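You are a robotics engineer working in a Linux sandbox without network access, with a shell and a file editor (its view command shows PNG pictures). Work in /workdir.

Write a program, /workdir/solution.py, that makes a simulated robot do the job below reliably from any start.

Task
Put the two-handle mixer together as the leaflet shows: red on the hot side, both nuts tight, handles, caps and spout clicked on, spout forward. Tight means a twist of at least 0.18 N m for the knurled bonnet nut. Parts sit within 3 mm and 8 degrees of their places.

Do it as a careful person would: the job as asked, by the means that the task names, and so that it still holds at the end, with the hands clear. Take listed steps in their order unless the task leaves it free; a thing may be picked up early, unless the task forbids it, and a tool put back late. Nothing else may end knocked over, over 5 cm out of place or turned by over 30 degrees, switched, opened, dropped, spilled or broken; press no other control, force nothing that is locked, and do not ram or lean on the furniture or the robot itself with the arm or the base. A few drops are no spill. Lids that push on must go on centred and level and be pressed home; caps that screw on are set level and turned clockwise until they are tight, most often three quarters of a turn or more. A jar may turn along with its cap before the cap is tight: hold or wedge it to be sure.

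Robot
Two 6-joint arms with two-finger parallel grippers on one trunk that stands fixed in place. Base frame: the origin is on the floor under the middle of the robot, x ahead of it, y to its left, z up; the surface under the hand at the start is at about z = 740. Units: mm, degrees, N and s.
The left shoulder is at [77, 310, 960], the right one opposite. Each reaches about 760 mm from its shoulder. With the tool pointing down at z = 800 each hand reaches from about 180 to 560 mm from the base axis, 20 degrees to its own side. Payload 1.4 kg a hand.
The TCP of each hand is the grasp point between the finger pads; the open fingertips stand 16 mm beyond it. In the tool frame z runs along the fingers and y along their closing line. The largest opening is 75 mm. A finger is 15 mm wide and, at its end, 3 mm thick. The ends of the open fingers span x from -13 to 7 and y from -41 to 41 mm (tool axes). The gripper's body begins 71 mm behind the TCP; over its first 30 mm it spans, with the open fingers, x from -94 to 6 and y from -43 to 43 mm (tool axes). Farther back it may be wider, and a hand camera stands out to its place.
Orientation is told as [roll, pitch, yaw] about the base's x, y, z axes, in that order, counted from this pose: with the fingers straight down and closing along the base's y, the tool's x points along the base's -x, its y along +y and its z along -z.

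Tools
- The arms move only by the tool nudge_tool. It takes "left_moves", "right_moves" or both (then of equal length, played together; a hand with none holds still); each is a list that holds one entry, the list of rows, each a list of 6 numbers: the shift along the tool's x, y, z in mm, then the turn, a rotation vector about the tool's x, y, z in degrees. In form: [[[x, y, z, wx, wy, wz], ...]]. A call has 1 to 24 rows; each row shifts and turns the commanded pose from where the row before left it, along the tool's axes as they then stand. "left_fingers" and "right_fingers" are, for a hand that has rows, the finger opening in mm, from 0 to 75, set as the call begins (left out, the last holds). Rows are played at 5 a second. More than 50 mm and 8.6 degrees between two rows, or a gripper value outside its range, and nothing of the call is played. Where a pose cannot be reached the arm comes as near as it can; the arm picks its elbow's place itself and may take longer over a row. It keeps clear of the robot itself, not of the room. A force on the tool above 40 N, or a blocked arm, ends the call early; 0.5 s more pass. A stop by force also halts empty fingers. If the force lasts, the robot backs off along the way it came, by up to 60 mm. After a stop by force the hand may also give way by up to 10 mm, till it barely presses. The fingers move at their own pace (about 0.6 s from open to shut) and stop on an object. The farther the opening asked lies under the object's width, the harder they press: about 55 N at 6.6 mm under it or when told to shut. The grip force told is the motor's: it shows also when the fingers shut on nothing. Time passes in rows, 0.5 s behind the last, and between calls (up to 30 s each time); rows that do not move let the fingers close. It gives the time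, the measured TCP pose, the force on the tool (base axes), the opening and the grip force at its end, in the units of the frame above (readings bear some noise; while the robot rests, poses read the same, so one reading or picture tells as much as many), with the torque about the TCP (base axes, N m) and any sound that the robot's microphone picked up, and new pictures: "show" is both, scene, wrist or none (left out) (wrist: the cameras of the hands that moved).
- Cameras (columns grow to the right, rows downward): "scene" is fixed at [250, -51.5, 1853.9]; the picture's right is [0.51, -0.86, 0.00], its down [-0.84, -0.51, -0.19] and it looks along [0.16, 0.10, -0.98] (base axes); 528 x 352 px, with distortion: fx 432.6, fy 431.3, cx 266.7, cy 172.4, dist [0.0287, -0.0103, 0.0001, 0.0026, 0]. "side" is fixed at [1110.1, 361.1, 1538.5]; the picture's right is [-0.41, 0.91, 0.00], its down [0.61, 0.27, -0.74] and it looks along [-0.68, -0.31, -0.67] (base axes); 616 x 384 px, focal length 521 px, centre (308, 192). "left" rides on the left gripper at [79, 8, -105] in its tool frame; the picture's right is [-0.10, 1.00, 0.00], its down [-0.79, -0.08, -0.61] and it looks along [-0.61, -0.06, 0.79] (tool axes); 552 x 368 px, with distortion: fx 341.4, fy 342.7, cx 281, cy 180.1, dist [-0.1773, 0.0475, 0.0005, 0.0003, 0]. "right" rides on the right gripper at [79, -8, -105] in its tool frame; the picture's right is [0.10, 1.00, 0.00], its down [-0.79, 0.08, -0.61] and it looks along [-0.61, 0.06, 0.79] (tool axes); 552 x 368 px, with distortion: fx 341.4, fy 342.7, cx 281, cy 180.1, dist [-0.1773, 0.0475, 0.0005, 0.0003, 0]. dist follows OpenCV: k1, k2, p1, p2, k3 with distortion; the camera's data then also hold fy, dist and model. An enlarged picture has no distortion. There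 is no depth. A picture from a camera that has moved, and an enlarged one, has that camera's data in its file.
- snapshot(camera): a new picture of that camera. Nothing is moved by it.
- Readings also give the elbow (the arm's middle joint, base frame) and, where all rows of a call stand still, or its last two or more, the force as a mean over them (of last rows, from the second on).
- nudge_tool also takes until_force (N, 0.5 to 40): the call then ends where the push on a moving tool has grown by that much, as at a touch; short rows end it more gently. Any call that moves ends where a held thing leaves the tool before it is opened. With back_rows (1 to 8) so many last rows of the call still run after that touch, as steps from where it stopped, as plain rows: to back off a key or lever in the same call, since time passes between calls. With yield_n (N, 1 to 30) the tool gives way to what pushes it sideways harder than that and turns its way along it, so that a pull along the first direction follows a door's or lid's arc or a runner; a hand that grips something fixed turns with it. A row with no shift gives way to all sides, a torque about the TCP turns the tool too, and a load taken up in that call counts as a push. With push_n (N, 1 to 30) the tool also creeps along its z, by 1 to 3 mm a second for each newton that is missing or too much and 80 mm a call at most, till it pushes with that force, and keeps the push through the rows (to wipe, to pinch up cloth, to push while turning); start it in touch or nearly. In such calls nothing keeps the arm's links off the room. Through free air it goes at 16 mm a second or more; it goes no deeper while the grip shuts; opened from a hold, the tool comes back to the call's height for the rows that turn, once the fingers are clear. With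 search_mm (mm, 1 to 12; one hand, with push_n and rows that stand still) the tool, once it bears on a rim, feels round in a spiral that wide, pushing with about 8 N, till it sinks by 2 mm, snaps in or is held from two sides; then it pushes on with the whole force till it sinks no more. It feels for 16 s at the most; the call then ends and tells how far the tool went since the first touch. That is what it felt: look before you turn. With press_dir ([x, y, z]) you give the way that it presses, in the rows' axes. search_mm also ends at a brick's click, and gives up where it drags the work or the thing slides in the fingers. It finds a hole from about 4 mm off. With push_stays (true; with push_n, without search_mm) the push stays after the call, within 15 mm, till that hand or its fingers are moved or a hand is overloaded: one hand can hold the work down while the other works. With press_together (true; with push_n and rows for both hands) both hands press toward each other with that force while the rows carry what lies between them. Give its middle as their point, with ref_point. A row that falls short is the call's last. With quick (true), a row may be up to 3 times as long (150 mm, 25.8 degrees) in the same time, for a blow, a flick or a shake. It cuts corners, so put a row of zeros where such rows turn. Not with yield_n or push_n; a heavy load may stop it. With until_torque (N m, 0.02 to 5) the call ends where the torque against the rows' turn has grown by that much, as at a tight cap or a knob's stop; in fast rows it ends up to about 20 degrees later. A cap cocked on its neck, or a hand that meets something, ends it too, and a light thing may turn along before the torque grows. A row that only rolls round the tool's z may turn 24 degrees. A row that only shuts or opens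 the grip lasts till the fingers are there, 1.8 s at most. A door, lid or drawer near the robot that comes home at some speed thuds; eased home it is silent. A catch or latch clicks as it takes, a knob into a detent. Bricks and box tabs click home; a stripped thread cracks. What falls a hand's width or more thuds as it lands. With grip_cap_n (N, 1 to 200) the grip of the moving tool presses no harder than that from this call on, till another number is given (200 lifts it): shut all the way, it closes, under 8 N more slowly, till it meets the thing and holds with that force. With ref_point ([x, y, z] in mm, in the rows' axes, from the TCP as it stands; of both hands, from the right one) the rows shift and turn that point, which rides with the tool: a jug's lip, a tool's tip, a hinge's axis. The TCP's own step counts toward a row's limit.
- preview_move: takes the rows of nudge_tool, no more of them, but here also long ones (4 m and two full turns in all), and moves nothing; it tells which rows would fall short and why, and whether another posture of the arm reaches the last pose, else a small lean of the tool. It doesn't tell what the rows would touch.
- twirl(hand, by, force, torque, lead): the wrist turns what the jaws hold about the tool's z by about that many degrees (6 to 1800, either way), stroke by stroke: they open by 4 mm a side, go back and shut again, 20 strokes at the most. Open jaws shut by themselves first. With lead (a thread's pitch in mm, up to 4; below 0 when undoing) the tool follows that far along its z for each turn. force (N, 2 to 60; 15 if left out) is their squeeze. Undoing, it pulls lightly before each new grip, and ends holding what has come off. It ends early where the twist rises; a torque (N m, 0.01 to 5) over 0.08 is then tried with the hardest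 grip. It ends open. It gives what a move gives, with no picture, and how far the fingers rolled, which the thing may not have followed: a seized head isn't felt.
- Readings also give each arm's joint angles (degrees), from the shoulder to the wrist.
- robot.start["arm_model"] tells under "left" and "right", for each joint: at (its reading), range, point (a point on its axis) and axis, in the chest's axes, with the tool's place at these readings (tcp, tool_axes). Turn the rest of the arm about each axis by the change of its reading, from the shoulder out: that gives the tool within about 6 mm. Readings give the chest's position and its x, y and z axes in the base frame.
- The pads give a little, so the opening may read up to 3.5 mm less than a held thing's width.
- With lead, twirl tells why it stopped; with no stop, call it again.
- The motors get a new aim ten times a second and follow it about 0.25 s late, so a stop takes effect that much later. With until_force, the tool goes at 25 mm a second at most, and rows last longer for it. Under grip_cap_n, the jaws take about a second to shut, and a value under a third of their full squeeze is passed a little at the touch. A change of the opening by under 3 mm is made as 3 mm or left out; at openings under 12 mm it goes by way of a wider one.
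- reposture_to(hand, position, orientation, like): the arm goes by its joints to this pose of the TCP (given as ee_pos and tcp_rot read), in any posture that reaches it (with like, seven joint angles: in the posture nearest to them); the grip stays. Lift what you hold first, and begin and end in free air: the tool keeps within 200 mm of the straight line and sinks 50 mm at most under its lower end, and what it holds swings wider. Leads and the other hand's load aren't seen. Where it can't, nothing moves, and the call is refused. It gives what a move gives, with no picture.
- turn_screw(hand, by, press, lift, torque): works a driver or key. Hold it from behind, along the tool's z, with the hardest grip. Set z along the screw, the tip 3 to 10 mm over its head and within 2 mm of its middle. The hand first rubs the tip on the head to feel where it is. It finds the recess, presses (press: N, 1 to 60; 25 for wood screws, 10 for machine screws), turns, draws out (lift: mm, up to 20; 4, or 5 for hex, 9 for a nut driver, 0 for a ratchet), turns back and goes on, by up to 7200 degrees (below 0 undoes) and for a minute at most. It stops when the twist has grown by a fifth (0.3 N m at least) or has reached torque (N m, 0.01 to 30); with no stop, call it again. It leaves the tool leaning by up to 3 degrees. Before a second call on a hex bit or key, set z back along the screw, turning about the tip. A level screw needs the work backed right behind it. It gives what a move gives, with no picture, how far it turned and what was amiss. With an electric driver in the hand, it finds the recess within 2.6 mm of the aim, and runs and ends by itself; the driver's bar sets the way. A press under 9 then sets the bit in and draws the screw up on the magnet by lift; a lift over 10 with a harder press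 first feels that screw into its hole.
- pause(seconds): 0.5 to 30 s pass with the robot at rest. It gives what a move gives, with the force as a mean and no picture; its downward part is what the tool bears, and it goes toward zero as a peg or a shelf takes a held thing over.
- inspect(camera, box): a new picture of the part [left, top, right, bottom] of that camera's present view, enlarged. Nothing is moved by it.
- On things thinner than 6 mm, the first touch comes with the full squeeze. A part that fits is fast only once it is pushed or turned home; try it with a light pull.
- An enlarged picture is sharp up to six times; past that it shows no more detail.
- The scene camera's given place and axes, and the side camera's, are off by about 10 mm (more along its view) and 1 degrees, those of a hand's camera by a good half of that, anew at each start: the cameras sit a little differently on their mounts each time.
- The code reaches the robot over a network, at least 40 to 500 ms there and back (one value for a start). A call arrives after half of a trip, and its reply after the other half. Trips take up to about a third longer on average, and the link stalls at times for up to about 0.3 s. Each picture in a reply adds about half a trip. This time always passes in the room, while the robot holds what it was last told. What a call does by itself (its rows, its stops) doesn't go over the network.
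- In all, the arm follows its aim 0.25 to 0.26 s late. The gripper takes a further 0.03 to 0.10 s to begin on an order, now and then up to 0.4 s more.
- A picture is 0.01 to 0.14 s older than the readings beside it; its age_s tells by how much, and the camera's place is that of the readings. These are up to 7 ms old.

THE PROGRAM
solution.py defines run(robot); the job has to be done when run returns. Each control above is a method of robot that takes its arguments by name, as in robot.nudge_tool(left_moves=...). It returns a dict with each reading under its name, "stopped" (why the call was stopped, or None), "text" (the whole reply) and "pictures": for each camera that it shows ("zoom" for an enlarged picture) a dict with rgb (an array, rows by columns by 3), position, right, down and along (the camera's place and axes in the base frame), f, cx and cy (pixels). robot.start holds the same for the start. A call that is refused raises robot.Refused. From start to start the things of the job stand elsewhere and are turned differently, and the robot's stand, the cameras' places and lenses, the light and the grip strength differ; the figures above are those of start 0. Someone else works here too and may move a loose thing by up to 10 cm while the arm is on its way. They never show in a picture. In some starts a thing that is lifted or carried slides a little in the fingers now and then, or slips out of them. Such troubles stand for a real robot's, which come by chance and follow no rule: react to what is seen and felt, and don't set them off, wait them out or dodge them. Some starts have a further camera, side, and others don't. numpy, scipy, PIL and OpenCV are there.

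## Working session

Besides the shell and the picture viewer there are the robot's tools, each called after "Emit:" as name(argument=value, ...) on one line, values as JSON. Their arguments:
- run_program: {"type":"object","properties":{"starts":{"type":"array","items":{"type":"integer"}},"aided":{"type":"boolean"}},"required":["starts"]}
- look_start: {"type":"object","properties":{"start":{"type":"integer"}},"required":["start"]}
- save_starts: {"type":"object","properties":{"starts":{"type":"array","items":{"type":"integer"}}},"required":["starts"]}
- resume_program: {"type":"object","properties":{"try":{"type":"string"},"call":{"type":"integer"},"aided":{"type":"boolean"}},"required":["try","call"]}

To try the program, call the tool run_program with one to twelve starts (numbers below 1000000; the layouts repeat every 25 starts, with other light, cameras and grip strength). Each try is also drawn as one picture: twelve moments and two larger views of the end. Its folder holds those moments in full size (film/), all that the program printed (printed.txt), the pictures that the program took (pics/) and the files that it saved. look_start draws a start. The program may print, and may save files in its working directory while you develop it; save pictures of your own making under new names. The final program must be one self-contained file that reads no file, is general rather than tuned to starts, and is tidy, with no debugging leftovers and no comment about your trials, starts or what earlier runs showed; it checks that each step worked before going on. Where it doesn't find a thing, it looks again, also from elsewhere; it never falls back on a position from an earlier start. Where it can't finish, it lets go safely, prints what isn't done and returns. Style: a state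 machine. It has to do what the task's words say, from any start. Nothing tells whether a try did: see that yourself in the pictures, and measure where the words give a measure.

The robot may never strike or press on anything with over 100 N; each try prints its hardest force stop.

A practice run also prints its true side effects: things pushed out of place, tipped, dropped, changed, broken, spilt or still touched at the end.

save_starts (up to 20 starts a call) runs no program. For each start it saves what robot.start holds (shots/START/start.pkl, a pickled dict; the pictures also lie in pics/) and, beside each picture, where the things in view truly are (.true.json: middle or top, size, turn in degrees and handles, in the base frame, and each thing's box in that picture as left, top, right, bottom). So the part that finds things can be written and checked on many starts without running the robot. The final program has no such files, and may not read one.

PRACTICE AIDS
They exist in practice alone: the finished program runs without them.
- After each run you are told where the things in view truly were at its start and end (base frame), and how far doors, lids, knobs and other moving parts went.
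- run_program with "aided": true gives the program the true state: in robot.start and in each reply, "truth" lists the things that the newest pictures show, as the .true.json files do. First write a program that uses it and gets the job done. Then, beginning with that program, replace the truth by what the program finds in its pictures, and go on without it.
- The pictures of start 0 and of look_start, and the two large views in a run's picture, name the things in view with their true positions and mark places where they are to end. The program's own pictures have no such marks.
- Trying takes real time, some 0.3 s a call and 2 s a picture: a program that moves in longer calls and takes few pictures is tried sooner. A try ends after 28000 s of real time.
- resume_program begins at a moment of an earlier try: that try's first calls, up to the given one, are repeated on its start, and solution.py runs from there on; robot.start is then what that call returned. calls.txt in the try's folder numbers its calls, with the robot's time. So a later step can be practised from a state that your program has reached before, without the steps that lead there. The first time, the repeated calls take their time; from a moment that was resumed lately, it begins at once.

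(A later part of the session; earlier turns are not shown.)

```bash
cd /workdir && cat src/d_belief.py src/e_arm.py
```

```text
# ---------------------------------------------------------------- what is known, and how well


def about(point, sigmas):
    """The covariance of a pose that errs by sigmas at some point of it."""
    lever = np.eye(6)
    lever[:3, 3:] = np.radians(np.cross(np.eye(3), point))
    return lever @ np.diag(np.square(sigmas)) @ lever.T


class Belief:
    """A Kalman filter over the small errors of all frames."""

    def __init__(self):
        self.mean, self.cov = np.zeros(0), np.zeros((0, 0))

    def add(self, sigmas):
        slots = np.arange(len(sigmas)) + len(self.mean)
        self.mean, self.cov = np.r_[self.mean, np.zeros(len(sigmas))], np.pad(self.cov, (0, len(sigmas)))
        self.loosen(slots, sigmas)
        return slots

    def loosen(self, slots, errors):
        """Adds errors, given as standard deviations or as a covariance."""
        self.cov[np.ix_(slots, slots)] += errors if np.ndim(errors) == 2 else np.diag(np.square(errors))

    def save(self):
        return self.mean.copy(), self.cov.copy()

    def restore(self, saved):
        self.mean, self.cov = saved[0].copy(), saved[1].copy()

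    def fade(self, slots, keep, sigmas):
        """Lets errors be partly forgotten and drawn anew."""
        self.mean[slots] *= keep
        self.cov[slots] *= np.reshape(keep, (-1, 1))
        self.cov[:, slots] *= keep
        self.loosen(slots, np.sqrt(1 - np.square(keep)) * sigmas)

    def relation(self, a, b, state=None):
        """Frame b as seen from frame a (None: the room), and how that changes with the state."""
        state = self.mean if state is None else state
        A, B = np.eye(4) if a is None else a.at(state), b.at(state)
        T = inverse(A) @ B
        slope = np.zeros((6, len(state)))
        of_a, of_b = set() if a is None else a.depends(), b.depends()
        for slot in of_a ^ of_b:
            nudged = state.copy()
            nudged[slot] += 0.01
            D = inverse(T) @ (inverse(a.at(nudged)) @ B if slot in of_a else inverse(A) @ b.at(nudged))
            slope[:, slot] = np.r_[D[:3, 3], np.degrees([D[2, 1] - D[1, 2], D[0, 2] - D[2, 0], D[1, 0] - D[0, 1]]) / 2] * 100
        return T, slope

    def spread(self, a, b):
        T, slope = self.relation(a, b)
        return T, slope @ self.cov @ slope.T

    def surprise(self, a, b, fit, doubt):
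        """The squared distance, in standard deviations, of a fit from what was believed."""
        T, spread = self.spread(a, b)
        spread = spread + doubt
        pull = fit.pull - fit.weight @ untwist(inverse(fit.T) @ T)
        move = np.linalg.solve(fit.weight + np.linalg.inv(spread), pull)
        return float(move @ np.linalg.solve(spread, move))

    def update(self, a, b, fit, doubt):
        soften = np.linalg.inv(np.eye(6) + fit.weight @ doubt)
        weight, pull, state = soften @ fit.weight, soften @ fit.pull, self.mean
        for _ in range(4):
            T, slope = self.relation(a, b, state)
            off = untwist(inverse(fit.T) @ T) - slope @ (state - self.mean)
            gain = self.cov @ slope.T @ np.linalg.inv(np.eye(6) + weight @ slope @ self.cov @ slope.T)
            last, state = state, self.mean + gain @ (pull - weight @ off)
            if np.abs(state - last).max() < 0.5:
                break
        self.mean = state
        self.cov = self.cov - gain @ weight @ slope @ self.cov
        self.cov = (self.cov + self.cov.T) / 2


class Frame:
    """A pose that rides on a parent frame (None: the room), with six errors in the belief."""

    def __init__(self, belief, parent, base, sigmas):
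        self.belief, self.parent, self.base = belief, parent, base
        self.slots = belief.add(sigmas)

    def at(self, state):
        local = self.base @ twist(state[self.slots])
        return local if self.parent is None else self.parent.at(state) @ local

    def depends(self):
        return set(self.slots) | (set() if self.parent is None else self.parent.depends())

    @property
    def T(self):
        return self.at(self.belief.mean)

    @property
    def local(self):
        return self.base @ twist(self.belief.mean[self.slots])

    def put(self, parent, base, errors):
        """Forgets the old pose."""
        self.parent, self.base = parent, base
        self.belief.fade(self.slots, np.zeros(6), np.zeros(6))
        self.loosen(errors)

    def loosen(self, errors):
        self.belief.loosen(self.slots, errors)

    def hand_over(self, parent, sigmas):
        """Makes the frame ride on another parent from where it is now."""
        belief = self.belief
        self.base, slope = belief.relation(parent, self)
        change = np.eye(len(belief.mean))
        change[self.slots] = slope
        self.parent, belief.mean[self.slots], belief.cov = parent, 0, change @ belief.cov @ change.T
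        self.loosen(sigmas)


class Thing(Frame):
    def __init__(self, belief, name, shape, base, sigmas):
        super().__init__(belief, None, base, sigmas)
        self.name, self.shape = name, shape

    @property
    def skin(self):
        return apply(self.T, self.shape.skin)

# ---------------------------------------------------------------- the robot


class Link:
    """Calls the robot and keeps its latest readings."""

    def __init__(self, robot):
        self.robot, self.readings, self.arms, self.heard = robot, dict(robot.start), [], ""

    def __call__(self, tool, **arguments):
        reply = getattr(self.robot, tool)(**arguments)
        self.readings.update(reply)
        self.heard += f" {reply['heard']}" if reply.get("heard") else ""
        for arm in self.arms:
            arm.read()
        return reply

    def wait(self):
        """Waits till both arms have come to rest."""
        for _ in range(4):
            before = [arm.reading[:3, 3] for arm in self.arms]
            self("pause", seconds=0.5)
            if all(length(arm.reading[:3, 3] - place) < 0.35 for arm, place in zip(self.arms, before)):
                return


class Camera(Frame):
    def __init__(self, link, belief, name, arm, sigmas):
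        data = link.readings["pictures"][name]
        U, _, V = np.linalg.svd(np.c_[data["right"], data["down"], data["along"]])
        T = pose(U @ V, data["position"])
        super().__init__(belief, arm, T if arm is None else inverse(arm.reading) @ T, sigmas)
        self.link, self.name, self.first = link, name, Picture(data, self)

    def picture(self, reply=None):
        """The picture that came with a reply, or else a new one."""
        if not reply or self.name not in reply.get("pictures", {}):
            reply = self.link("snapshot", camera=self.name)
        return Picture(reply["pictures"][self.name], self)

    def enlarged(self, corner, size):
        corner = np.clip(corner, 0, self.first.size - size)
        reply = self.link("inspect", camera=self.name, box=[int(v) for v in (*corner, *(corner + size))])
        return Picture(reply["pictures"]["zoom"], self)

    def close_up(self, points, margin=12):
        """An enlarged picture of what lies round some points of the room."""
        pixels, whole = self.first.project(apply(inverse(self.T), points)), self.first.size
        size = whole * np.clip(((np.ptp(pixels, axis=0) + 2 * margin) / whole).max(), 0.17, 0.9)
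        return self.enlarged((pixels.min(0) + pixels.max(0) - size) / 2, size)


class Arm:
    """An arm that is told true poses; the belief turns them into what its motors must read."""

    SAG = np.array([0, 0.05, 0.18, 0.45, 1.1, 0])         # degrees for each N m
    PLAY = np.array([0.04, 0.06, 0.08, 0.2, 0.2, 0.3])

    def __init__(self, link, belief, name):
        self.link, self.belief, self.name, self.side = link, belief, name, SIDES[name]
        self.linkage = Linkage(self.side, link.readings["chest position"][2])
        self.offsets = belief.add([1, 1, 1, 2, 2, 3])
        self.sag = belief.add([0, 0.04, 0.1, 0.25, 0.4, 0])
        self.stand = belief.add([8, 8, 6])
        self.play = belief.add(self.PLAY)
        self.joints, self.lag, self.adrift = None, np.zeros(6), False
        self.read()
        self.command = self.reading
        self.camera = Camera(link, belief, name, self, [5.5, 5.5, 5.5, 0.4, 0.4, 0.4])
        link.arms.append(self)

    def value(self, key):
        return np.array(self.link.readings[f"{self.name}_{key}"], float)

    def read(self):
        self.reading = pose(Rotation.from_euler("xyz", self.value("tcp_rot"), degrees=True).as_matrix() @ DOWN, self.value("ee_pos"))
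        joints = self.linkage.solve(self.reading)[0]
        if self.joints is not None:
            self.belief.fade(self.play, np.exp(-np.abs(joints - self.joints).max() / 25) * np.ones(6), self.PLAY)
        self.joints, self.load = joints, self.linkage.weight(joints)
        self.gap = float(self.value("finger_gap"))

    def bend(self, state, load):
        return state[self.offsets] + state[self.play] + (self.SAG + state[self.sag]) * load

    def at(self, state):
        return shift(*state[self.stand]) @ self.linkage.forward(self.joints + self.bend(state, self.load))[0]

    def depends(self):
        return {*self.offsets, *self.sag[1:5], *self.stand, *self.play}

    @property
    def T(self):
        return self.at(self.belief.mean)

    def joints_for(self, T):
        joints = self.linkage.solve(shift(*-self.belief.mean[self.stand]) @ T)[0]
        return joints - self.bend(self.belief.mean, self.linkage.weight(joints))

    def room(self, T):
        """By how much a true pose stays within reach."""
        joints, room = self.linkage.solve(shift(*-self.belief.mean[self.stand]) @ T)
        joints = joints - self.belief.mean[self.offsets]
        return min(room, (joints - Linkage.LOW).min(), (Linkage.HIGH - joints).min())

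    def facing(self, place):
        return bearing(np.asarray(place)[:2] - self.linkage.foot[:2])

    def command_for(self, T, push=None, point=None):
        """The command under which the hand stays at T while it exerts push (force, torque) at point."""
        joints = self.joints_for(T) + self.lag
        if push is not None:
            torques = self.linkage.jacobian(joints, T[:3, 3] if point is None else point) @ push
            joints = joints + torques * (1 / Linkage.STIFFNESS + self.SAG)
        return self.linkage.forward(joints)[0]

    def drive(self, commands, fingers=None, show=None, **options):
        """Plays commands, one a row. Gives the last reply; its "stopped" tells of any early end."""
        for first in range(0, len(commands), 24):
            chunk = commands[first:first + 24]
            rows = [untwist(inverse(a) @ b).round(4).tolist() for a, b in zip([self.command] + chunk, chunk)]
            arguments = {f"{self.name}_moves": [rows], **options}
            if fingers is not None:
                arguments[f"{self.name}_fingers"] = float(np.clip(fingers, 0, 75))
            if show and first + 24 >= len(commands):
                arguments["show"] = show
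            reply = self.link("nudge_tool", **arguments)
            self.command = chunk[-1]
            if not reply["stopped"] and "out of reach" in reply["text"]:
                reply["stopped"] = "out of reach"
            if reply["stopped"]:
                self.command, self.lag, self.adrift = self.reading, np.zeros(6), True
                break
        return reply

    def anchor(self):
        """Rows count from the commanded pose, which a stop leaves only roughly known. This sets it anew, in free air."""
        self.command, self.adrift = self.reading, False
        self.link("reposture_to", hand=self.name, position=self.value("ee_pos").tolist(),
                  orientation=self.value("tcp_rot").tolist(), like=self.value("joint angles").tolist())

    def swing(self, A, B):
        """Some poses on the way from A to B along which all joints turn evenly, and so stay inside their limits."""
        stand = shift(*self.belief.mean[self.stand])
        a, b = (self.linkage.solve(inverse(stand) @ T)[0] for T in (A, B))
        return [stand @ self.linkage.forward(joints)[0] for joints in np.linspace(a, b, int(np.abs(b - a).max() / 20) + 2)[1:-1]] + [B]

    def move(self, *targets, step=25, turn=8, rest=0, push=None, point=None, **options):
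        """Goes straight from pose to pose; a pose given twice is not cut short."""
        commands = [self.command]
        for T in targets:
            commands += between(commands[-1], self.command_for(T, push, point), step, turn)
        return self.drive(commands[1:] + [commands[-1]] * rest, **options)

    def stay(self, rows=3, **options):
        return self.drive([self.command] * rows, **options)

    def miss(self, T, point=(0, 0, 0)):
        """How far a point of the hand lies from where the pose T would put it."""
        return apply(self.T, point) - apply(T, point)

    def trim(self, T, point, gain):
        """Works off a small sideways miss with the wrist, which sticks less than the big joints."""
        levers = 1000 * self.linkage.jacobian(self.joints, apply(self.reading, point))[3:5, :2]
        self.lag[3:5] -= gain * np.degrees(np.linalg.solve(levers.T, self.miss(T, point)[:2])).clip(-0.8, 0.8)

    def settle(self, T, point, across=0.5, upright=1.5, tries=8):
        """Works against the joints' friction till a point of the hand is where the pose T puts it."""
        for count in range(tries + 1):
            miss = self.miss(T, point)
            if length(miss[:2]) < across and abs(miss[2]) < upright or count == tries:
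                dbg('settle', count, miss.round(1), self.lag.round(1))
                return miss
            if length(miss[:2]) < 3 and abs(miss[2]) < upright:
                self.trim(T, point, 0.9)
            else:
                self.lag = np.clip(self.lag + 0.7 * (self.joints_for(T) - self.joints), -2.5, 2.5)
            self.move(T, step=3, rest=1)
```

```bash
cd /workdir && cat src/f_bench.py src/g_survey.py
```

```text
# ---------------------------------------------------------------- the bench: looking and finding ways


class Trouble(Exception):
    """A step that did not work."""


STANDING = np.array([1, 1, 0, 0, 0, 0.0])
TIP = np.array([0, 0, 16.0])
FIXTURES = (Shape().hull(box((700, -450, TABLE), (900, 450, TABLE + 260)))     # the leaflet,
            .hull(box((-100, -430, TABLE), (160, 430, 855)))                   # the robot's beam
            .hull(box((-100, -350, TABLE), (100, 350, 1000))))                 # and what stands on it


class Bench:
    """The arms, the things on the table, and how to look at them and move between them."""

    def __init__(self, robot):
        self.link, self.belief = Link(robot), Belief()
        self.arms = {name: Arm(self.link, self.belief, name) for name in SIDES}
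        self.scene = Camera(self.link, self.belief, "scene", None, [10, 10, 15, 1, 1, 1])
        self.things = {}

    # looking

    def note(self, name, shape, T, sigmas, camera):
        """Enters a thing where a camera shows it: as sure as sigmas against that camera, and no surer in the room."""
        if name not in self.things:
            self.things[name] = Thing(self.belief, name, shape, T, np.zeros(6))
        thing, seen = self.things[name], inverse(camera.T) @ T
        thing.put(None, T, [100, 100, *sigmas[2:]])
        sight, weight = unit(inverse(seen)[:3, 3]), np.zeros((6, 6))
        weight[:3, :3] = (np.eye(3) - np.outer(sight, sight)) / sigmas[0] ** 2
        self.belief.update(camera, thing, Fit(seen, weight, np.zeros(6), 1.0), np.zeros((6, 6)))
        return thing

    def blockers(self, picture, thing, T):
        """The things that may stand between a picture's camera and a thing."""
        back, found = inverse(picture.camera.T), []
        middle, radius = thing.shape.ball
        middle = apply(T, middle)
        for other in self.things.values():
            place = back @ other.T
            centre, size = other.shape.ball
            centre = apply(place, centre)
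            along = np.clip(centre @ middle / (middle @ middle), 0, 1)
            if other is not thing and length(centre - along * middle) < size + radius:
                found.append((other.shape, place))
        return found + [(finger_shape(round(arm.gap, 1)), back @ arm.T) for arm in self.arms.values()]

    def fit(self, picture, thing, least):
        """Fits a thing to a picture and learns from it. Gives the fit's score, or 0 if it is poor or far-fetched."""
        T, spread = self.belief.spread(picture.camera, thing)
        fit = locate(picture, thing.shape, T, 1.5 * spread + 0.09 * np.eye(6), self.blockers(picture, thing, T))
        doubt = fit.doubt(thing.shape, picture)
        if fit.score < least or self.belief.surprise(picture.camera, thing, fit, doubt) > 22:
            return 0.0
        self.belief.update(picture.camera, thing, fit, doubt)
        return fit.score

    def see(self, pictures, thing, loose=None, least=0.3):
        """Learns a thing's pose from pictures, and gives their mean score. With loose, it may have moved by so much."""
        before = self.belief.save()
        best = np.mean([self.fit(picture, thing, least) for picture in pictures]), self.belief.save()
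        wanted = best[0] + 0.07 / len(pictures)
        for first in range(len(pictures) if loose is not None and wanted < 0.62 else 0):
            self.belief.restore(before)
            thing.loosen(loose)
            score = np.mean([self.fit(picture, thing, least) for picture in pictures[first:] + pictures[:first]])
            if score > wanted:
                best, wanted = (score, self.belief.save()), score
        self.belief.restore(best[1])
        return best[0]

    def see_fingers(self, arm, picture):
        T, spread = self.belief.spread(arm.camera, arm)
        fit = locate(picture, finger_shape(arm.gap), T, spread + np.eye(6) * 0.05)
        if fit.score > 0.45:
            self.belief.update(arm.camera, arm, fit, np.eye(6) * 0.08**2)
        return fit.score > 0.45

    # finding ways

    def clearance(self, arm, poses, gap=None, ignore=(), floor=True, load=None):
        """For each pose, how near the hand, and what it carries, would come to anything (30 at most)."""
        hand = hand_shape(round(arm.gap if gap is None else gap), arm.side)
        corners = np.concatenate(hand.faces)
        if load is not None:
            corners = np.r_[corners, apply(load.local, load.shape.skin[::3])]
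        low, high = corners.min(0) - 30, corners.max(0) + 30
        points = [thing.skin for thing in self.things.values() if thing not in ignore and thing.parent is not arm]
        if self.other(arm) not in ignore:
            points.append(apply(self.other(arm).T, hand_shape(75, -arm.side).skin[::3]))
        points = np.concatenate(points)
        least = []
        for T in poses:
            near, placed = apply(inverse(T), points), apply(T, corners)
            near = near[((near > low) & (near < high)).all(1)]
            gaps = [hand.distance(near), FIXTURES.distance(placed), placed[:, 2] - TABLE if floor else [], [30]]
            if load is not None:
                near = apply(inverse(load.local), near)
                middle, radius = load.shape.ball
                gaps.append(load.shape.distance(near[length(near - middle) < radius + 30]))
            least.append(np.concatenate(gaps).min())
        return np.array(least)

    def carried(self, arm):
        return next((thing for thing in self.things.values() if thing.parent is arm), None)

    def route(self, arm, goal, gap=None):
        """The corners of a clear way to the goal that stays within reach."""
        start, load, best = arm.T, self.carried(arm), (-np.inf, None)

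        def raised(T, height):
            T = shift(z=max(height - T[2, 3], 0)) @ T
            for _ in range(30):
                if arm.room(T) > 8:
                    break
                T = shift(*(5 * unit(arm.linkage.foot[:2] - T[:2, 3]))) @ T
            return T

        ends = self.clearance(arm, [start, goal], gap, load=load)
        low = min(start[2, 3], goal[2, 3])
        for rise in (0, 25, 50, 80, 110, 150, 190, 230):
            first, last = (raised(T, low + rise) if rise and T[2, 3] < low + rise else T for T in (start, goal))
            corners = [first] * 2 * (first is not start) + arm.swing(first, last) + [last, goal] * (last is not goal)
            way = [T for a, b in zip([start] + corners, corners) for T in between(a, b, 10, 6)]
            from_ends = np.array([[length(untwist(inverse(T) @ end)) for end in (start, goal)] for T in way])
            wanted = np.minimum(18, (ends - 1 + 0.25 * from_ends).min(1))
            reach = min(arm.room(T) for T in way[::2]) - min(4, arm.room(start) - 1)
            worth = min((self.clearance(arm, way, gap, load=load) - wanted).min(), 5 * reach)
            if worth > best[0]:
                best = worth, corners
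            if worth >= 0:
                break
        if best[0] < -10:
            raise Trouble(f"the {arm.name} hand finds no clear way")
        return best[1]

    def travel(self, arm, goal, fingers=None, **options):
        if arm.adrift and self.clearance(arm, [arm.T], load=self.carried(arm))[0] > 15:
            arm.anchor()
        arm.lag = np.zeros(6)
        reply = arm.move(*self.route(arm, goal, max(arm.gap, fingers or 0)), fingers=fingers, **options)
        if reply["stopped"]:
            raise Trouble(f"the {arm.name} hand was stopped on its way")
        return reply

    def park(self, arm):
        home = pose(aim(20 * arm.side, 0), (240, 450 * arm.side, TABLE + 235))
        if length(arm.T[:3, 3] - home[:3, 3]) > 45:
            self.travel(arm, home, step=40)

    def other(self, arm):
        return next(other for other in self.arms.values() if other is not arm)

    def watch(self, arm, points, ignore):
        """Sets a free hand's camera to see some points past the things round them, from its own side; gives the picture."""
        target, choices = points.mean(0), []
        around = [(thing.shape, inverse(thing.T)) for thing in self.things.values() if thing not in ignore]
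        sight = unit(self.other(arm).camera.T[:3, 3] - target)
        for yaw in np.arange(-35, -121, -5) * arm.side:
            for lean in (40, 30, 20):
                eye = apply(self.viewpoint(arm, target, yaw, lean, 400), arm.camera.local[:3, 3])
                hidden = sum(shape.hides(apply(back, points), apply(back, eye), -inset).mean() for shape, back in around for inset in (1, 6))
                cost = 30 * hidden + 10 * (unit(eye - target) @ sight) ** 2 + 0.1 * abs(abs(yaw) - 70) - 0.2 * lean
                choices.append((cost, (yaw - arm.facing(target), lean, 400)))
        return self.view(arm, target, [choice for _, choice in sorted(choices)], 75)

    def viewpoint(self, arm, target, yaw, lean, distance):
        """The hand's pose from which its camera sees a point, a little in front of the fingers."""
        R, mount = aim(yaw, lean), arm.camera.local
        return pose(R, target - R @ apply(mount, distance * unit(np.array([0, -0.17, 1]))))

    def view(self, arm, target, choices, fingers=None):
        """Goes to the first free viewpoint of the choices (yaw from the arm's own, lean, distance); gives its picture."""
        for yaw, lean, distance in choices:
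            T = self.viewpoint(arm, target, arm.facing(target) + yaw, lean, distance)
            if arm.room(T) > 12 and self.clearance(arm, [T], fingers)[0] > 25:
                return arm.camera.picture(self.travel(arm, T, fingers, step=35, rest=3, show="wrist"))
        return None

    def close_in(self, arm, thing, hold, gap):
        """Brings the open fingers round a thing; hold() gives their pose from what is known of it."""
        reply = self.travel(arm, hold() @ shift(z=-45), gap, rest=3, show="wrist")
        for back in (32, 14, 0):
            if back and not self.see([arm.camera.picture(reply)], thing, 8 * STANDING):
                raise Trouble(f"the {thing.name} is not where it was")
            T, reply = hold() @ shift(z=-back), None
            if arm.move(T, step=6, rest=1)["stopped"] or length(arm.settle(T, TIP, 1.3 + back / 20, 1.5 + back / 10, 4)) > 6:
                raise Trouble(f"the fingers do not get round the {thing.name}")

    def withdraw(self, arm):
        """Opens a hand a little and takes it straight out of whatever it is near."""
        if self.clearance(arm, [arm.T])[0] < 15:
            arm.lag = np.zeros(6)
            arm.move(arm.T, step=6, rest=3, fingers=arm.gap + 12)
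            back = arm.T @ shift(z=-15)
            arm.move(back, back, shift(z=30) @ back, step=8)


# ---------------------------------------------------------------- finding things on the table

CORNER, EXTENT = np.array([150, -560]), np.array([560, 1120])
HUES = {"red": (358, 18, 0.45), "blue": (219, 20, 0.25), "green": (127, 32, 0.3), "teal": (180, 20, 0.4), "brass": (48, 13, 0.3)}
PAINTS = {"hot": "red", "cold": "blue"}

# From above: the height of a part's top face, the radii of its edges, the colours between two radii, and the usual score.
LOOKS = {
    "handle": (31, [21.2], [("paint", 0, 6), ("pale", 11, 19)], 0.52),
    "bell": (49, [18.2, 6.6], [("pale", 8, 16)], 0.61),
    "nut": (17, [15.9, 6.5], [("black", 0, 5), ("bright", 8, 14)], 0.68),
    "cartridge": (28, [11.4], [("brass", 6, 11), ("paint", 0, 8)], 0.25),
    "cap": (15, [10.7], [("paint", 5, 9)], 0.55),
    "seat": (8, [8.1], [("black", 0, 7), ("bright", 11, 15)], 0.57),
}


def ramp(value, zero, one):
    return np.clip((value - zero) / (one - zero), 0, 1)


class Plan:
    """What undistorted pictures show at some height, seen from above at one pixel a millimetre."""

    def __init__(self, pictures, height):
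        image = np.full((*EXTENT, 3), 128, np.float32)
        for picture in pictures:
            T = inverse(picture.camera.T) @ shift(*CORNER, TABLE + height)
            lens = np.r_[np.c_[np.diag(picture.focal), picture.centre], [UP]]
            cv2.warpPerspective(picture.image, lens @ T[:3, [1, 0, 3]], image.shape[1::-1], image,
                                cv2.INTER_LINEAR | cv2.WARP_INVERSE_MAP, cv2.BORDER_TRANSPARENT)
        self.image, self.hsv = image, cv2.split(cv2.cvtColor(image / 255, cv2.COLOR_RGB2HSV))

    def colour(self, name):
        hue, saturation, value = self.hsv
        if name == "black":
            return ramp(value, 0.4, 0.25) * ramp(saturation * value, 0.15, 0.08)
        if name == "bright":
            return ramp(value, 0.2, 0.35)
        if name == "pale":
            return ramp(saturation, 0.3, 0.2) * ramp(value, 0.3, 0.4)
        middle, width, least = HUES[name]
        return ramp(np.abs(wrap(hue - middle)), width, 0.6 * width) * ramp(saturation, least, least + 0.1) * ramp(value, 0.1, 0.2)

    def share(self, colour, inner, outer):
        """For each pixel, how much of the band round it has the colour."""
        radius = np.hypot(*np.mgrid[-outer:outer + 1, -outer:outer + 1])
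        band = (radius >= inner) & (radius <= outer)
        return cv2.filter2D(self.colour(colour), -1, band / band.sum()).clip(0)

    def roundness(self, radius):
        """For each pixel, how well edges run round it at this radius."""
        y, x = np.mgrid[-24:25, -24:25]
        band, angle = np.exp(-((np.hypot(x, y) - radius) / 0.9) ** 2), 2 * np.arctan2(y, x)
        return sum(cv2.filter2D(self.grain[..., i], -1, wave(angle) * band / band.sum())
                   for i, wave in enumerate((np.cos, np.sin))).clip(0)

    @cached_property
    def grain(self):
        return edge_grain(self.image)

    @staticmethod
    def peaks(score, least):
        """The best places of a score, each as (score, xy)."""
        spots = np.argwhere((score == cv2.dilate(score, np.ones((15, 15)))) & (score > least))
        return sorted(((score[tuple(spot)], CORNER + spot) for spot in spots), key=lambda peak: -peak[0])[:10]

    def parts(self, kind, paint):
        _, radii, bands, usual = LOOKS[kind]
        edges = np.prod([self.roundness(radius) for radius in radii], 0) ** (1 / len(radii))
        shares = [ramp(self.share(paint if colour == "paint" else colour, *band), 0, 0.7) for colour, *band in bands]
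        return self.peaks(edges * np.sqrt(np.prod(shares, 0)) / usual, 0.5)

    def trays(self, colour):
        """Both ways that the tray of this colour may lie."""
        mask = cv2.morphologyEx((self.colour(colour) > 0.5).astype(np.uint8), cv2.MORPH_OPEN, np.ones((5, 5)))
        outlines = [each for each in cv2.findContours(mask, cv2.RETR_EXTERNAL, cv2.CHAIN_APPROX_SIMPLE)[0] if cv2.contourArea(each) > 20000]
        if not outlines:
            return []
        middle, size, angle = cv2.minAreaRect(max(outlines, key=cv2.contourArea)[..., ::-1].copy())
        return [flat(*(CORNER + middle), TABLE, angle + 90 * (size[0] > size[1]) + turn) for turn in (0, 180)]

    def bodies(self):
        """The poses of the body that a red and a blue patch, taken for its labels, would give."""
        reds, blues = (self.peaks(cv2.GaussianBlur(self.colour(colour), (0, 0), 12), 0.08) for colour in PAINTS.values())
        pairs = [(abs(length(blue - red) - 152), red, blue) for _, red in reds for _, blue in blues]
        return [flat(*(red + blue) / 2, TABLE, bearing(blue - red)) @ shift(y=42.7)
                for miss, red, blue in sorted(pairs, key=lambda pair: pair[0]) if miss < 20]


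def kind_of(name):
    return name.split()[-1]


class Surveyor:
    """Finds the body, the trays and the loose parts."""

    def __init__(self, bench):
        self.bench, self.things = bench, bench.things

    def tiles(self):
        """Enlarged pictures of the scene camera that cover the table."""
        camera = self.bench.scene
        spots = apply(inverse(camera.T), np.mgrid[170:671:20, -520:521:20, TABLE:TABLE + 101:100].reshape(3, -1).T)
        size = camera.first.size // 4
        cells = np.unique(camera.first.project(spots[camera.first.shows(spots)]) // size, axis=0)
        return [camera.enlarged(cell * size - 2, size + 4) for cell in cells]

    def find_body(self, pictures):
        bench, camera = self.bench, pictures[0].camera
        if "body" in self.things:
            body = self.things["body"]
            if bench.see([camera.close_up(body.skin, 4)], body, 8 * STANDING):
                return True
        for T in Plan(pictures, 37.6).bodies()[:3]:
            body = bench.note("body", BODY, T, [3, 3, 0, 0, 0, 3], camera)
            if bench.see([camera.close_up(body.skin, 4)], body):
                return True
        return False

    def footing(self, place, radius):
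        """How high a part stands at a place, and how far that may be off in height and tilt."""
        for colour in SOCKETS.keys() & self.things.keys():
            inside = ((108, 118) - np.abs(apply(inverse(self.things[colour].T), (*place, TABLE))[:2])).min()
            if abs(inside) < radius:
                return TABLE + TRAY_FLOOR * (inside > 0), [2.5, 9, 9]
            if inside > 0:
                return TABLE + TRAY_FLOOR, [0.3, 1, 1]
        return TABLE, [0.3, 1, 1]

    def standing_parts(self, pictures, names):
        """The places beside the body where the named parts may stand, by kind and colour, the likeliest first."""
        back, peaks, taken, found = inverse(self.things["body"].T), [], [], defaultdict(list)
        for kind in LOOKS.keys() & map(kind_of, names):
            height, radii, bands, _ = LOOKS[kind]
            plan = Plan(pictures, height + 2)
            for side in PAINTS if any(band[0] == "paint" for band in bands) else [""]:
                peaks += [(score, place, radii[0], f"{side} {kind}".strip()) for score, place in plan.parts(kind, PAINTS.get(side))]
        for _, place, radius, label in sorted(peaks, key=lambda peak: -peak[0]):
            beside = (np.abs(apply(back, (*place, TABLE))[:2]) > (125, 55)).any()
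            if beside and all(length(place - other) > size + radius - 4 for other, size in taken):
                found[label].append(place)
                taken.append((place, radius))
        return dict(found)

    def find_trays(self, pictures, found):
        plan, cartridges = Plan(pictures, 9), found.get("hot cartridge", []) + found.get("cold cartridge", [])
        for colour, sockets in SOCKETS.items():
            socket, poses = (*next(iter(sockets.values())), 0), plan.trays(colour)
            if colour in self.things:
                poses = [T for T in poses if T[:3, 0] @ self.things[colour].T[:3, 0] > 0]
            if poses:
                T = min(poses, key=lambda T: min([length(apply(T, socket)[:2] - place) for place in cartridges] + [T[0, 0] + 30]))
                self.bench.note(colour, tray_shape(colour), T, [2, 2, 0, 0, 0, 1], pictures[0].camera)

    def find_parts(self, pictures, found, names):
        """Enters the named parts that the pictures show, and gives their names."""
        camera, seen = pictures[0].camera, []
        for name in names:
            kind, side = kind_of(name), -1 if name.startswith("cold") else 1
            places = found.get(name, found.get(kind, [])[:2])
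            if kind in found and len(places) == 1 and sum(kind_of(other) == kind for other in names) > 1:
                places = [place for place in places if place[1] * side > 0]
            if places:
                place = places[0] if name in found else max(places, key=lambda place: place[1] * side)
                height, sigmas = self.footing(place, LOOKS[kind][1][0])
                self.bench.note(name, SHAPES[kind], flat(*place, height), [1.5, 1.5, *sigmas, 3], camera)
                seen.append(name)
        return seen

    def find_socketed(self, names):
        """Enters the rod and the spout where their trays hold them."""
        seen = []
        for colour in SOCKETS.keys() & self.things.keys():
            for name in SOCKETS[colour].keys() & set(names) - {"hot cartridge", "cold cartridge"}:
                T = self.things[colour].T @ shift(*SOCKETS[colour][name], TRAY_FLOOR)
                self.bench.note(name, SHAPES[name], T, [2, 2, 1, 2, 2, 4], self.bench.scene)
                seen.append(name)
        return seen

    def survey(self, names):
        """Looks over the whole table for the body and the named parts; forgets those that it does not find."""
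        for arm in self.bench.arms.values():
            self.bench.park(arm)
        pictures = self.tiles()
        if not self.find_body(pictures):
            raise Trouble("the body is not to be seen")
        found = self.standing_parts(pictures, names)
        self.find_trays(pictures, found)
        seen = self.find_parts(pictures, found, names) + self.find_socketed(names)
        for name in set(names) - set(seen):
            self.things.pop(name, None)
        return found
```

```bash
cd /workdir && cat src/h_body.py src/i_parts.py
```

```text
# ---------------------------------------------------------------- drawing the body near

WORKPLACE = np.array([300.0, 0.0])
FACING = -90.0


def grasp_pose(T, height, yaw, lean):
    """The hand's pose that puts its fingertips on a thing's axis at some height."""
    R = aim(yaw, lean)
    return pose(R, apply(T, (0, 0, height)) - 16 * R[:, 2])


class Hauler:
    """Slides the heavy body over the table, round the loose parts, and turns it to face the robot."""

    def __init__(self, bench):
        self.bench, self.body = bench, bench.things["body"]

    @property
    def place(self):
        T = self.body.T
        return np.array([T[0, 3], T[1, 3], bearing(T[:3, 0])])

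    @property
    def ready(self):
        x, y, yaw = self.place
        return 230 < x < 365 and abs(y) < 130 and abs(wrap(yaw - FACING)) < 15

    def crowding(self, places, yaw):
        """For each place, the cost of the body standing there."""
        points = np.concatenate([apply(thing.T, thing.shape.edges[::3, :3]) for thing in self.bench.things.values()
                                 if self.body not in (thing, thing.parent)])
        points = points[points[:, 2] < TABLE + 40, :2]
        local = np.abs((points - places[:, None]) @ rot((0, 0, yaw))[:2, :2]) - (125, 56)
        gap = (length(local.clip(0)) + local.max(2).clip(None, 0)).min(1)
        return (30 - gap).clip(0) ** 2 / 20

    def plan(self):
        """The way to a place near the robot where there is room to turn, and the angle to turn by."""
        x, y, yaw = self.place
        xs, ys = np.arange(max(x, 340), 244, -10), y + np.arange(-250, 251, 10)
        cost, came = np.abs(ys - y) * 5, []
        turns = [wrap(FACING - yaw)] + ([wrap(FACING - yaw) - 360 * np.sign(wrap(FACING - yaw))] if abs(wrap(FACING - yaw)) > 150 else [])
        best = (np.inf,)
        for row, at in enumerate(xs):
            places = np.c_[np.full(len(ys), at), ys]
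            steps = cost + 0.01 * (ys[:, None] - ys) ** 2 + 1e6 * (np.abs(ys[:, None] - ys) > 21)
            came.append(steps.argmin(1))
            cost = steps.min(1) + self.crowding(places, yaw)
            for turn in turns if at < 341 else []:
                sweep = np.max([self.crowding(places, yaw + u * turn) for u in np.linspace(0, 1, 10)], 0)
                total = cost + 3 * sweep + 3 * self.crowding(places, FACING) + 0.02 * length(places - WORKPLACE) ** 2
                if total.min() < best[0]:
                    best = total.min(), row, total.argmin(), turn
        _, last, column, turn = best
        way = []
        for row in range(last, -1, -1):
            way.insert(0, (xs[row], ys[column], yaw))
            column = came[row][column]
        return np.array(way), turn

    def choose_hold(self, way, holds, height, gap):
        """The best of some (yaw, lean) for either hand to take the body along a way."""
        best, T = (-np.inf, None), self.body.T
        for arm in self.bench.arms.values():
            for yaw, lean in holds:
                hold = grasp_pose(T, height, yaw, lean)
                along = [flat(x, y, TABLE, turned) @ inverse(T) @ hold for x, y, turned in (way[len(way) // 2], way[-1])]
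                room = min(arm.room(each) for each in [hold, hold @ shift(z=-40)] + along)
                if room > 8:
                    clear = self.bench.clearance(arm, [hold, hold @ shift(z=-15)], gap).min()
                    worth = 4 * min(clear, 5) + 0.3 * min(room, 30) - 0.2 * lean - 0.05 * abs(wrap(yaw - arm.facing(T[:3, 3])))
                    if worth > best[0] and clear > -4:
                        best = worth, (arm, inverse(T) @ hold)
        if best[1] is None:
            raise Trouble("the body is out of reach")
        return best[1]

    def slide(self, arm, way):
        """Takes the gripped body along a way, bearing some of its weight and pushing just as hard as its friction asks."""
        grip, push, stops = inverse(self.body.T) @ arm.T, np.array([0, 0, 5, 0, 0, 0.0]), 0
        for x, y, yaw in way:
            for _ in range(8):
                reply = arm.move(flat(x, y, TABLE, yaw) @ grip, push=push, point=self.body.T[:3, 3] + 30 * UP, step=12)
                behind = np.array([x, y, yaw]) - self.place
                behind[2] = wrap(behind[2])
                push[[0, 1, 5]] += (0.2, 0.2, 0.05) * behind
                stops += bool(reply["stopped"])
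                dbg('slide', self.place.round(1), behind.round(1), push.round(2), self.body.T[2, 3].round(1), arm.value('contact_force'), arm.gap)
                if stops > 2 or arm.gap < 20 or length(push[:2]) > 20 or abs(push[5]) > 2.2:
                    return
                if length(behind[:2]) < 7 and abs(behind[2]) < 5:
                    break

    def shove(self, way, holds, height, gap):
        bench, body = self.bench, self.body
        arm, grip = self.choose_hold(way, holds, height, gap)
        bench.park(bench.other(arm))
        bench.close_in(arm, body, lambda: body.T @ grip, gap)
        arm.stay(4, fingers=0, grip_cap_n=200)
        body.hand_over(arm, np.zeros(6))
        try:
            self.slide(arm, way)
        finally:
            x, y, yaw = self.place
            body.put(None, flat(x, y, TABLE, yaw), [4, 4, 0, 0, 0, 8])
        arm.move(arm.T, rest=2)
        arm.stay(3, fingers=gap)
        arm.move(arm.T @ shift(z=-60))

    def draw_near(self):
        way, turn = self.plan()
        self.shove(way, [(yaw, lean) for yaw in range(-120, 121, 10) for lean in range(0, 46, 8)], 58, 50)

    def square_up(self):
        way, turn = self.plan()
        turn /= math.ceil(abs(turn) / 100 + 1e-6)
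        start, end = self.place, way[-1] + (0, 0, turn)
        way = np.linspace(start, end, math.ceil(max(abs(turn) / 6, length(end[:2] - start[:2]) / 10)) + 1)
        self.shove(way, [(start[2] + 180 * k, 0) for k in range(2)], 41, 75)


# ---------------------------------------------------------------- taking parts and putting them in


@dataclass
class Kind:
    tip: float          # how high up the part the fingertips hold it
    width: float        # its width there
    squeeze: float
    lean: float         # the lean of the hand that suits it
    lift: float         # the rise that frees it from its holder
    entry: float        # its foot's height over the table where it meets its partner,
    rest: float         # where the hand can lower it to,
    home: float         # and where it is in place
    partner: str = ""   # the part that it goes onto, if not the body
    fastening: str = ""


KINDS = {
    "seat": Kind(5, 16.2, 8, 5, 15, 86, 81, 52),
    "cartridge": Kind(35, 11.4, 200, 25, 35, 86, 62, 62),
    "nut": Kind(6, 32.4, 55, 0, 15, 124, 83, 78, "cartridge", "screw"),
    "bell": Kind(30, 45, 30, 15, 15, 124, 52, 52, "cartridge"),
    "handle": Kind(12, 43.4, 200, 10, 15, 124, 109, 108, "cartridge", "press"),
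    "cap": Kind(10, 22, 200, 5, 15, 139, 133, 132.5, "handle", "press"),
    "spout": Kind(52, 16.4, 200, 25, 50, 76.5, 53, 52, "", "press"),
    "rod": Kind(87, 13.6, 30, 25, 50, 73, 52, 52),
}
SLIDING = np.array([0.2, 4, 4, 8, 1.5, 3])    # how a part can slide between the pads
PROBES = [(0, 0), (0, 0), (0, 1.3), (0, -1.3), (1.2, 0), (-1.2, 0), (0, 2.6), (0, -2.6)]


class Fitter:
    """One part on its way from the table into the mixer."""

    def __init__(self, bench, name):
        self.bench, self.part, self.body = bench, bench.things[name], bench.things["body"]
        side = name.split()[0]
        self.kind = KINDS[kind_of(name)]
        self.site = WELLS.get(side, GUIDE if name == "rod" else (0, 0))
        self.partner = bench.things[f"{side} {self.kind.partner}"] if self.kind.partner else None
        self.arm, self.watchers, self.turn, self.origin = None, [], 0.0, self.part.T

    def target(self, height, turn=0.0):
        """The part's pose on the axis that it goes onto."""
        if self.partner:
            return self.partner.T @ flat(0, 0, height - KINDS[self.kind.partner].home, turn)
        return self.body.T @ flat(*self.site, height, turn)

    def hand_at(self, height, aside=(0, 0)):
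        return self.target(height, self.turn) @ shift(*aside) @ inverse(self.part.local)

    @property
    def height(self):
        return (inverse(self.target(0)) @ self.part.T)[2, 3]

    @property
    def held(self):
        return self.kind.width - 4.5 < self.arm.gap < self.kind.width + 2.5

    # taking it

    def hold(self, T, yaw, lean):
        """The hand's pose for the part at T. A leaning hand goes a little farther, for its pads narrow toward their ends."""
        farther = rot((0, 0, yaw)) @ (0.1 * max(lean - 20, 0), 0, 3 * math.sin(math.radians(lean)) - 1)
        return shift(*farther) @ grasp_pose(T, self.kind.tip, yaw, lean)

    def best_turn(self, arm, grip):
        """What it is worth, and how the part is best turned, to put it in when held by grip."""
        kind, best = self.kind, (-np.inf, 0.0)
        around = [thing for thing in self.bench.things.values() if thing is self.part or thing is self.body
                  or thing.parent is self.body and length(thing.local[:2, 3] - self.site) < 10]
        options = []
        for turn in [0.0] if self.part.name == "spout" else np.arange(-180, 180, 10.0):
            holds = [self.target(height, turn) @ grip for height in (kind.entry + 15, kind.rest)]
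            askew = abs(wrap(bearing(holds[0][:3, 1]) - 90 - arm.facing(holds[0][:3, 3])))
            room = min(arm.room(T) for T in holds) if askew < 100 else 0
            if room > 8:
                options.append((0.2 * min(room, 30) - 0.05 * askew, turn, holds))
        for worth, turn, holds in sorted(options, key=lambda option: -option[0]):
            if worth > best[0]:
                clear = self.bench.clearance(arm, holds, kind.width + 8, around).min()
                best = max(best, (worth + 2 * min(clear - 8, 0), turn))
        return best

    def choose_grasp(self):
        """The hand, its yaw and lean, and the opening that suit both the taking and the putting in."""
        bench, kind, T = self.bench, self.kind, self.part.T
        options, best = [], (-np.inf,)
        for arm in bench.arms.values():
            facing = arm.facing(T[:3, 3])
            for lean in range(0, 51, 5):
                placing = None
                for yaw in [bearing(T[:3, 1])] if self.part.name == "spout" else facing + np.arange(-90, 91, 15):
                    hold = self.hold(T, yaw, lean)
                    room = min(arm.room(each) for each in (hold, shift(z=kind.lift) @ hold, hold @ shift(z=-45)))
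                    if room > 8:
                        placing = placing or self.best_turn(arm, inverse(T) @ hold)
                        worth = placing[0] + 0.2 * min(room, 25) - 0.25 * abs(lean - kind.lean) - 0.05 * abs(wrap(yaw - facing))
                        options += [(worth + 0.25 * spare, arm, yaw, lean, min(kind.width + spare, 75)) for spare in (22, 14, 8)]
        for worth, arm, yaw, lean, gap in sorted(options, key=lambda option: -option[0]):
            if worth > best[0]:
                hold = self.hold(T, yaw, lean)
                stages = [(30, gap), (12, gap), (0, gap), (0, (gap + kind.width) / 2), (0, kind.width)]
                clear = min(bench.clearance(arm, [hold @ shift(z=-back)], opening, (self.part,), False)[0] for back, opening in stages)
                worth += 2 * min(clear - 7, 0) + 8 * min(clear - 2.5, 0)
                if worth > best[0]:
                    best = worth, arm, yaw, lean, gap, clear
        if len(best) == 1:
            raise Trouble(f"the {self.part.name} is out of reach")
        dbg('grasp', self.part.name, best[1].name, round(best[2]), best[3:])
        return best[1:5]

    def grip(self, arm, yaw, lean, gap):
        bench, part = self.bench, self.part
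        self.arm = arm
        bench.close_in(arm, part, lambda: self.hold(part.T, yaw, lean), gap)
        arm.stay(7, fingers=0, grip_cap_n=self.kind.squeeze)
        dbg('shut', arm.gap, arm.value('gripper_force'))
        if not self.held:
            raise Trouble(f"the fingers missed the {part.name}")
        self.origin, T = part.T, inverse(arm.T) @ part.T
        R = T[:3, :3] @ rot((0, 0, bearing(-T[1, :3])))
        R = rot(np.degrees(np.cross(R[:, 0], (0, -1, 0)))) @ R
        middle = apply(T, self.kind.tip * UP) * (1, 0, 1)
        part.put(arm, pose(R, middle - self.kind.tip * R[:, 2]), about(self.kind.tip * UP, [0.2, 1.2, 1.2, 3, 0.7, 2]))

    def fetch(self):
        arm, *grasp = self.choose_grasp()
        self.grip(arm, *grasp)
        start, point = arm.T, self.part.local[:3, 3]
        for rise in np.linspace(0, self.kind.lift, 4)[1:]:
            stopped = arm.move(shift(z=rise) @ start, step=4)["stopped"]
            dbg('lift', rise, arm.miss(shift(z=rise) @ start, point), arm.value('contact_force'))
            if stopped or not self.held:
                raise Trouble(f"the {self.part.name} does not come along")
            arm.trim(shift(z=rise) @ start, point, 0.5)

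    # putting it in

    def look(self):
        """Learns from close pictures how the part lies in the fingers and where it has to go."""
        bench, kind = self.bench, self.kind
        site = apply(self.target(0), np.r_[circle(18, kind.entry - 25), circle(18, kind.entry)])
        pictures = [arm.camera.close_up(np.r_[self.part.skin, site]) for arm in self.watchers]
        placed = sum(bench.see(pictures, thing) for thing in (self.body, self.partner) if thing)
        if not (bench.see(pictures, self.part, about(kind.tip * UP, SLIDING), 0.22) and placed and self.held):
            raise Trouble(f"the {self.part.name} is not to be seen over its place")

    def offer(self):
        """Carries the part to just above its place, where the free hand's camera watches from the side."""
        bench, arm, above = self.bench, self.arm, self.kind.entry + 15
        self.turn = self.best_turn(arm, inverse(self.part.local))[1]
        bench.travel(arm, self.hand_at(above), rest=1)
        way_in = apply(self.target(self.kind.entry), np.outer((0, 5, 10, 20, 40), UP))
        side_view = bench.watch(bench.other(arm), way_in, (self.part, self.body, self.partner))
        if not bench.see([arm.camera.picture()] + ([side_view] if side_view else []), self.body, 8 * STANDING):
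            raise Trouble("the body is not where it was")
        self.watchers = [arm] + ([bench.other(arm)] if side_view else [])
        self.look()

    def lower(self, aside):
        """Lets the part down till it rests on something."""
        arm, kind, height = self.arm, self.kind, self.height
        while height > self.height - 9 and height > kind.rest - 14:
            height -= 6 if kind.rest + 6 < self.height < kind.entry - 6 else 3
            stopped = arm.move(self.hand_at(height, aside), step=3)["stopped"]
            dbg('lower %.1f' % height, (inverse(self.target(0, self.turn)) @ self.part.T)[:3, 3].round(1), arm.value('contact_force'))
            if stopped or not self.held:
                raise Trouble(f"the {self.part.name} was stopped or lost on its way in")
            there, foot = self.hand_at(self.height, aside), self.part.local[:3, 3]
            if self.height > height + 5 and length(arm.miss(there, foot)) > 3:
                return
            if self.height < height + 6:
                arm.trim(there, foot, 0.4)

    def insert(self):
        arm, kind, above = self.arm, self.kind, self.kind.entry + 4
        self.bench.link.heard = ""
        for aside in PROBES:
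            arm.move(self.hand_at(above, aside), step=4, rest=1)
            self.bench.link.wait()
            self.look()
            arm.move(self.hand_at(above, aside), step=4, rest=1)
            arm.settle(self.hand_at(above, aside), self.part.local[:3, 3], 0.45)
            lag = arm.lag.copy()
            self.lower(aside)
            if self.height < kind.rest + min(3, 0.6 * (kind.entry - kind.rest)):
                return
            above, arm.lag = self.height + 6, lag
        raise Trouble(f"the {self.part.name} does not go in")

    def press(self):
        """Pushes straight down, harder and harder, till the part snaps on."""
        arm, link, point = self.arm, self.bench.link, self.part.T[:3, 3]
        T, arm.lag = arm.T, np.zeros(6)
        for force in range(8, 54, 3):
            if "snap" in link.heard or arm.value("contact_force")[2] > 37:
                break
            stopped = arm.move(T, push=np.array([0, 0, -force, 0, 0, 0]), point=point, step=4, rest=1)["stopped"]
            dbg('press', force, arm.miss(T, TIP), arm.value('contact_force'))
            if stopped or not self.held:
                break
        arm.move(T, step=6)
        return "snap" in link.heard

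    def screw(self):
        """Runs the nut down in half turns of the upright hand, and pulls it tight."""
        arm, kind = self.arm, self.kind
        facing, turned, free = arm.facing(self.target(0)[:3, 3]), 0.0, []

        def hand(yaw, low=0.0):
            return grasp_pose(self.target(max(kind.rest - turned * 1.5 / 360, kind.home) - low), kind.tip, yaw, 0)

        def arc(first, last, low=0.0):
            return [arm.command_for(hand(yaw, low)) for yaw in np.linspace(first, last, int(abs(last - first) / 8.2) + 2)[1:]]

        def yaw_now():
            return facing + wrap(bearing(arm.T[:3, 1]) - 90 - facing)

        self.let_go(52)
        while turned < 2000:
            arm.move(hand(yaw_now()), step=6)
            arm.drive(arc(yaw_now(), facing + 88))
            arm.settle(hand(facing + 88), TIP, 1.0, 1.5, 4)
            arm.stay(5, fingers=0, grip_cap_n=kind.squeeze)
            if not self.held:
                raise Trouble(f"the fingers missed the {self.part.name}")
            first = yaw_now()
            arm.move(hand(first, 3))
            stopped = arm.drive(arc(facing + 88, facing - 80, 3), until_torque=0.2)["stopped"]
            twist_read, tight = arm.value("wrist_torque")[2], False
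            dbg('stroke', round(first - yaw_now()), twist_read, arm.miss(hand(yaw_now()), TIP), arm.gap)
            if stopped and free:
                yaw = yaw_now()
                for extra in np.arange(4, 25, 2.0):
                    arm.move(hand(yaw - extra, 2), rest=1)
                    dbg('extra', extra, round(yaw - yaw_now(), 1), arm.value("wrist_torque")[2])
                    tight = arm.value("wrist_torque")[2] - np.median(free) > 0.28
                    if tight or yaw_now() < facing - 100:
                        break
            elif not stopped:
                free.append(twist_read)
            turned += first - yaw_now()
            arm.move(hand(yaw_now()))
            arm.stay(3, fingers=52)
            if tight:
                dbg('tight', turned)
                return True
        return False

    def let_go(self, gap):
        arm = self.arm
        if self.part.parent is arm:
            arm.move(arm.T, step=4)
            arm.stay(4, fingers=gap)
            self.part.put(self.body, inverse(self.body.T) @ self.target(self.kind.home), [0.3, 0.3, 0.3, 0.5, 0.5, 0.5])

    def inspect(self):
        """Backs off and looks at the part in its place; gives how far it is from home, or None if it is not there."""
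        bench, arm, part = self.bench, self.arm, self.part
        back = arm.T @ shift(z=-10)
        bench.see([arm.camera.picture(arm.move(back, back, shift(z=40) @ back, step=8, rest=3, show="wrist"))], self.body, 8 * STANDING)
        if kind_of(part.name) == "seat":
            return np.zeros(6)
        part.loosen([0.2, 0.2, 3, 1, 1, 4])
        pictures = [watcher.camera.close_up(part.skin, 45) for watcher in self.watchers]
        bench.see(pictures, self.body)
        seen = bench.see(pictures, part, np.array([2, 2, 8, 5, 5, 10]))
        return untwist(inverse(self.body.T @ flat(*self.site, self.kind.home)) @ part.T) if seen else None
```

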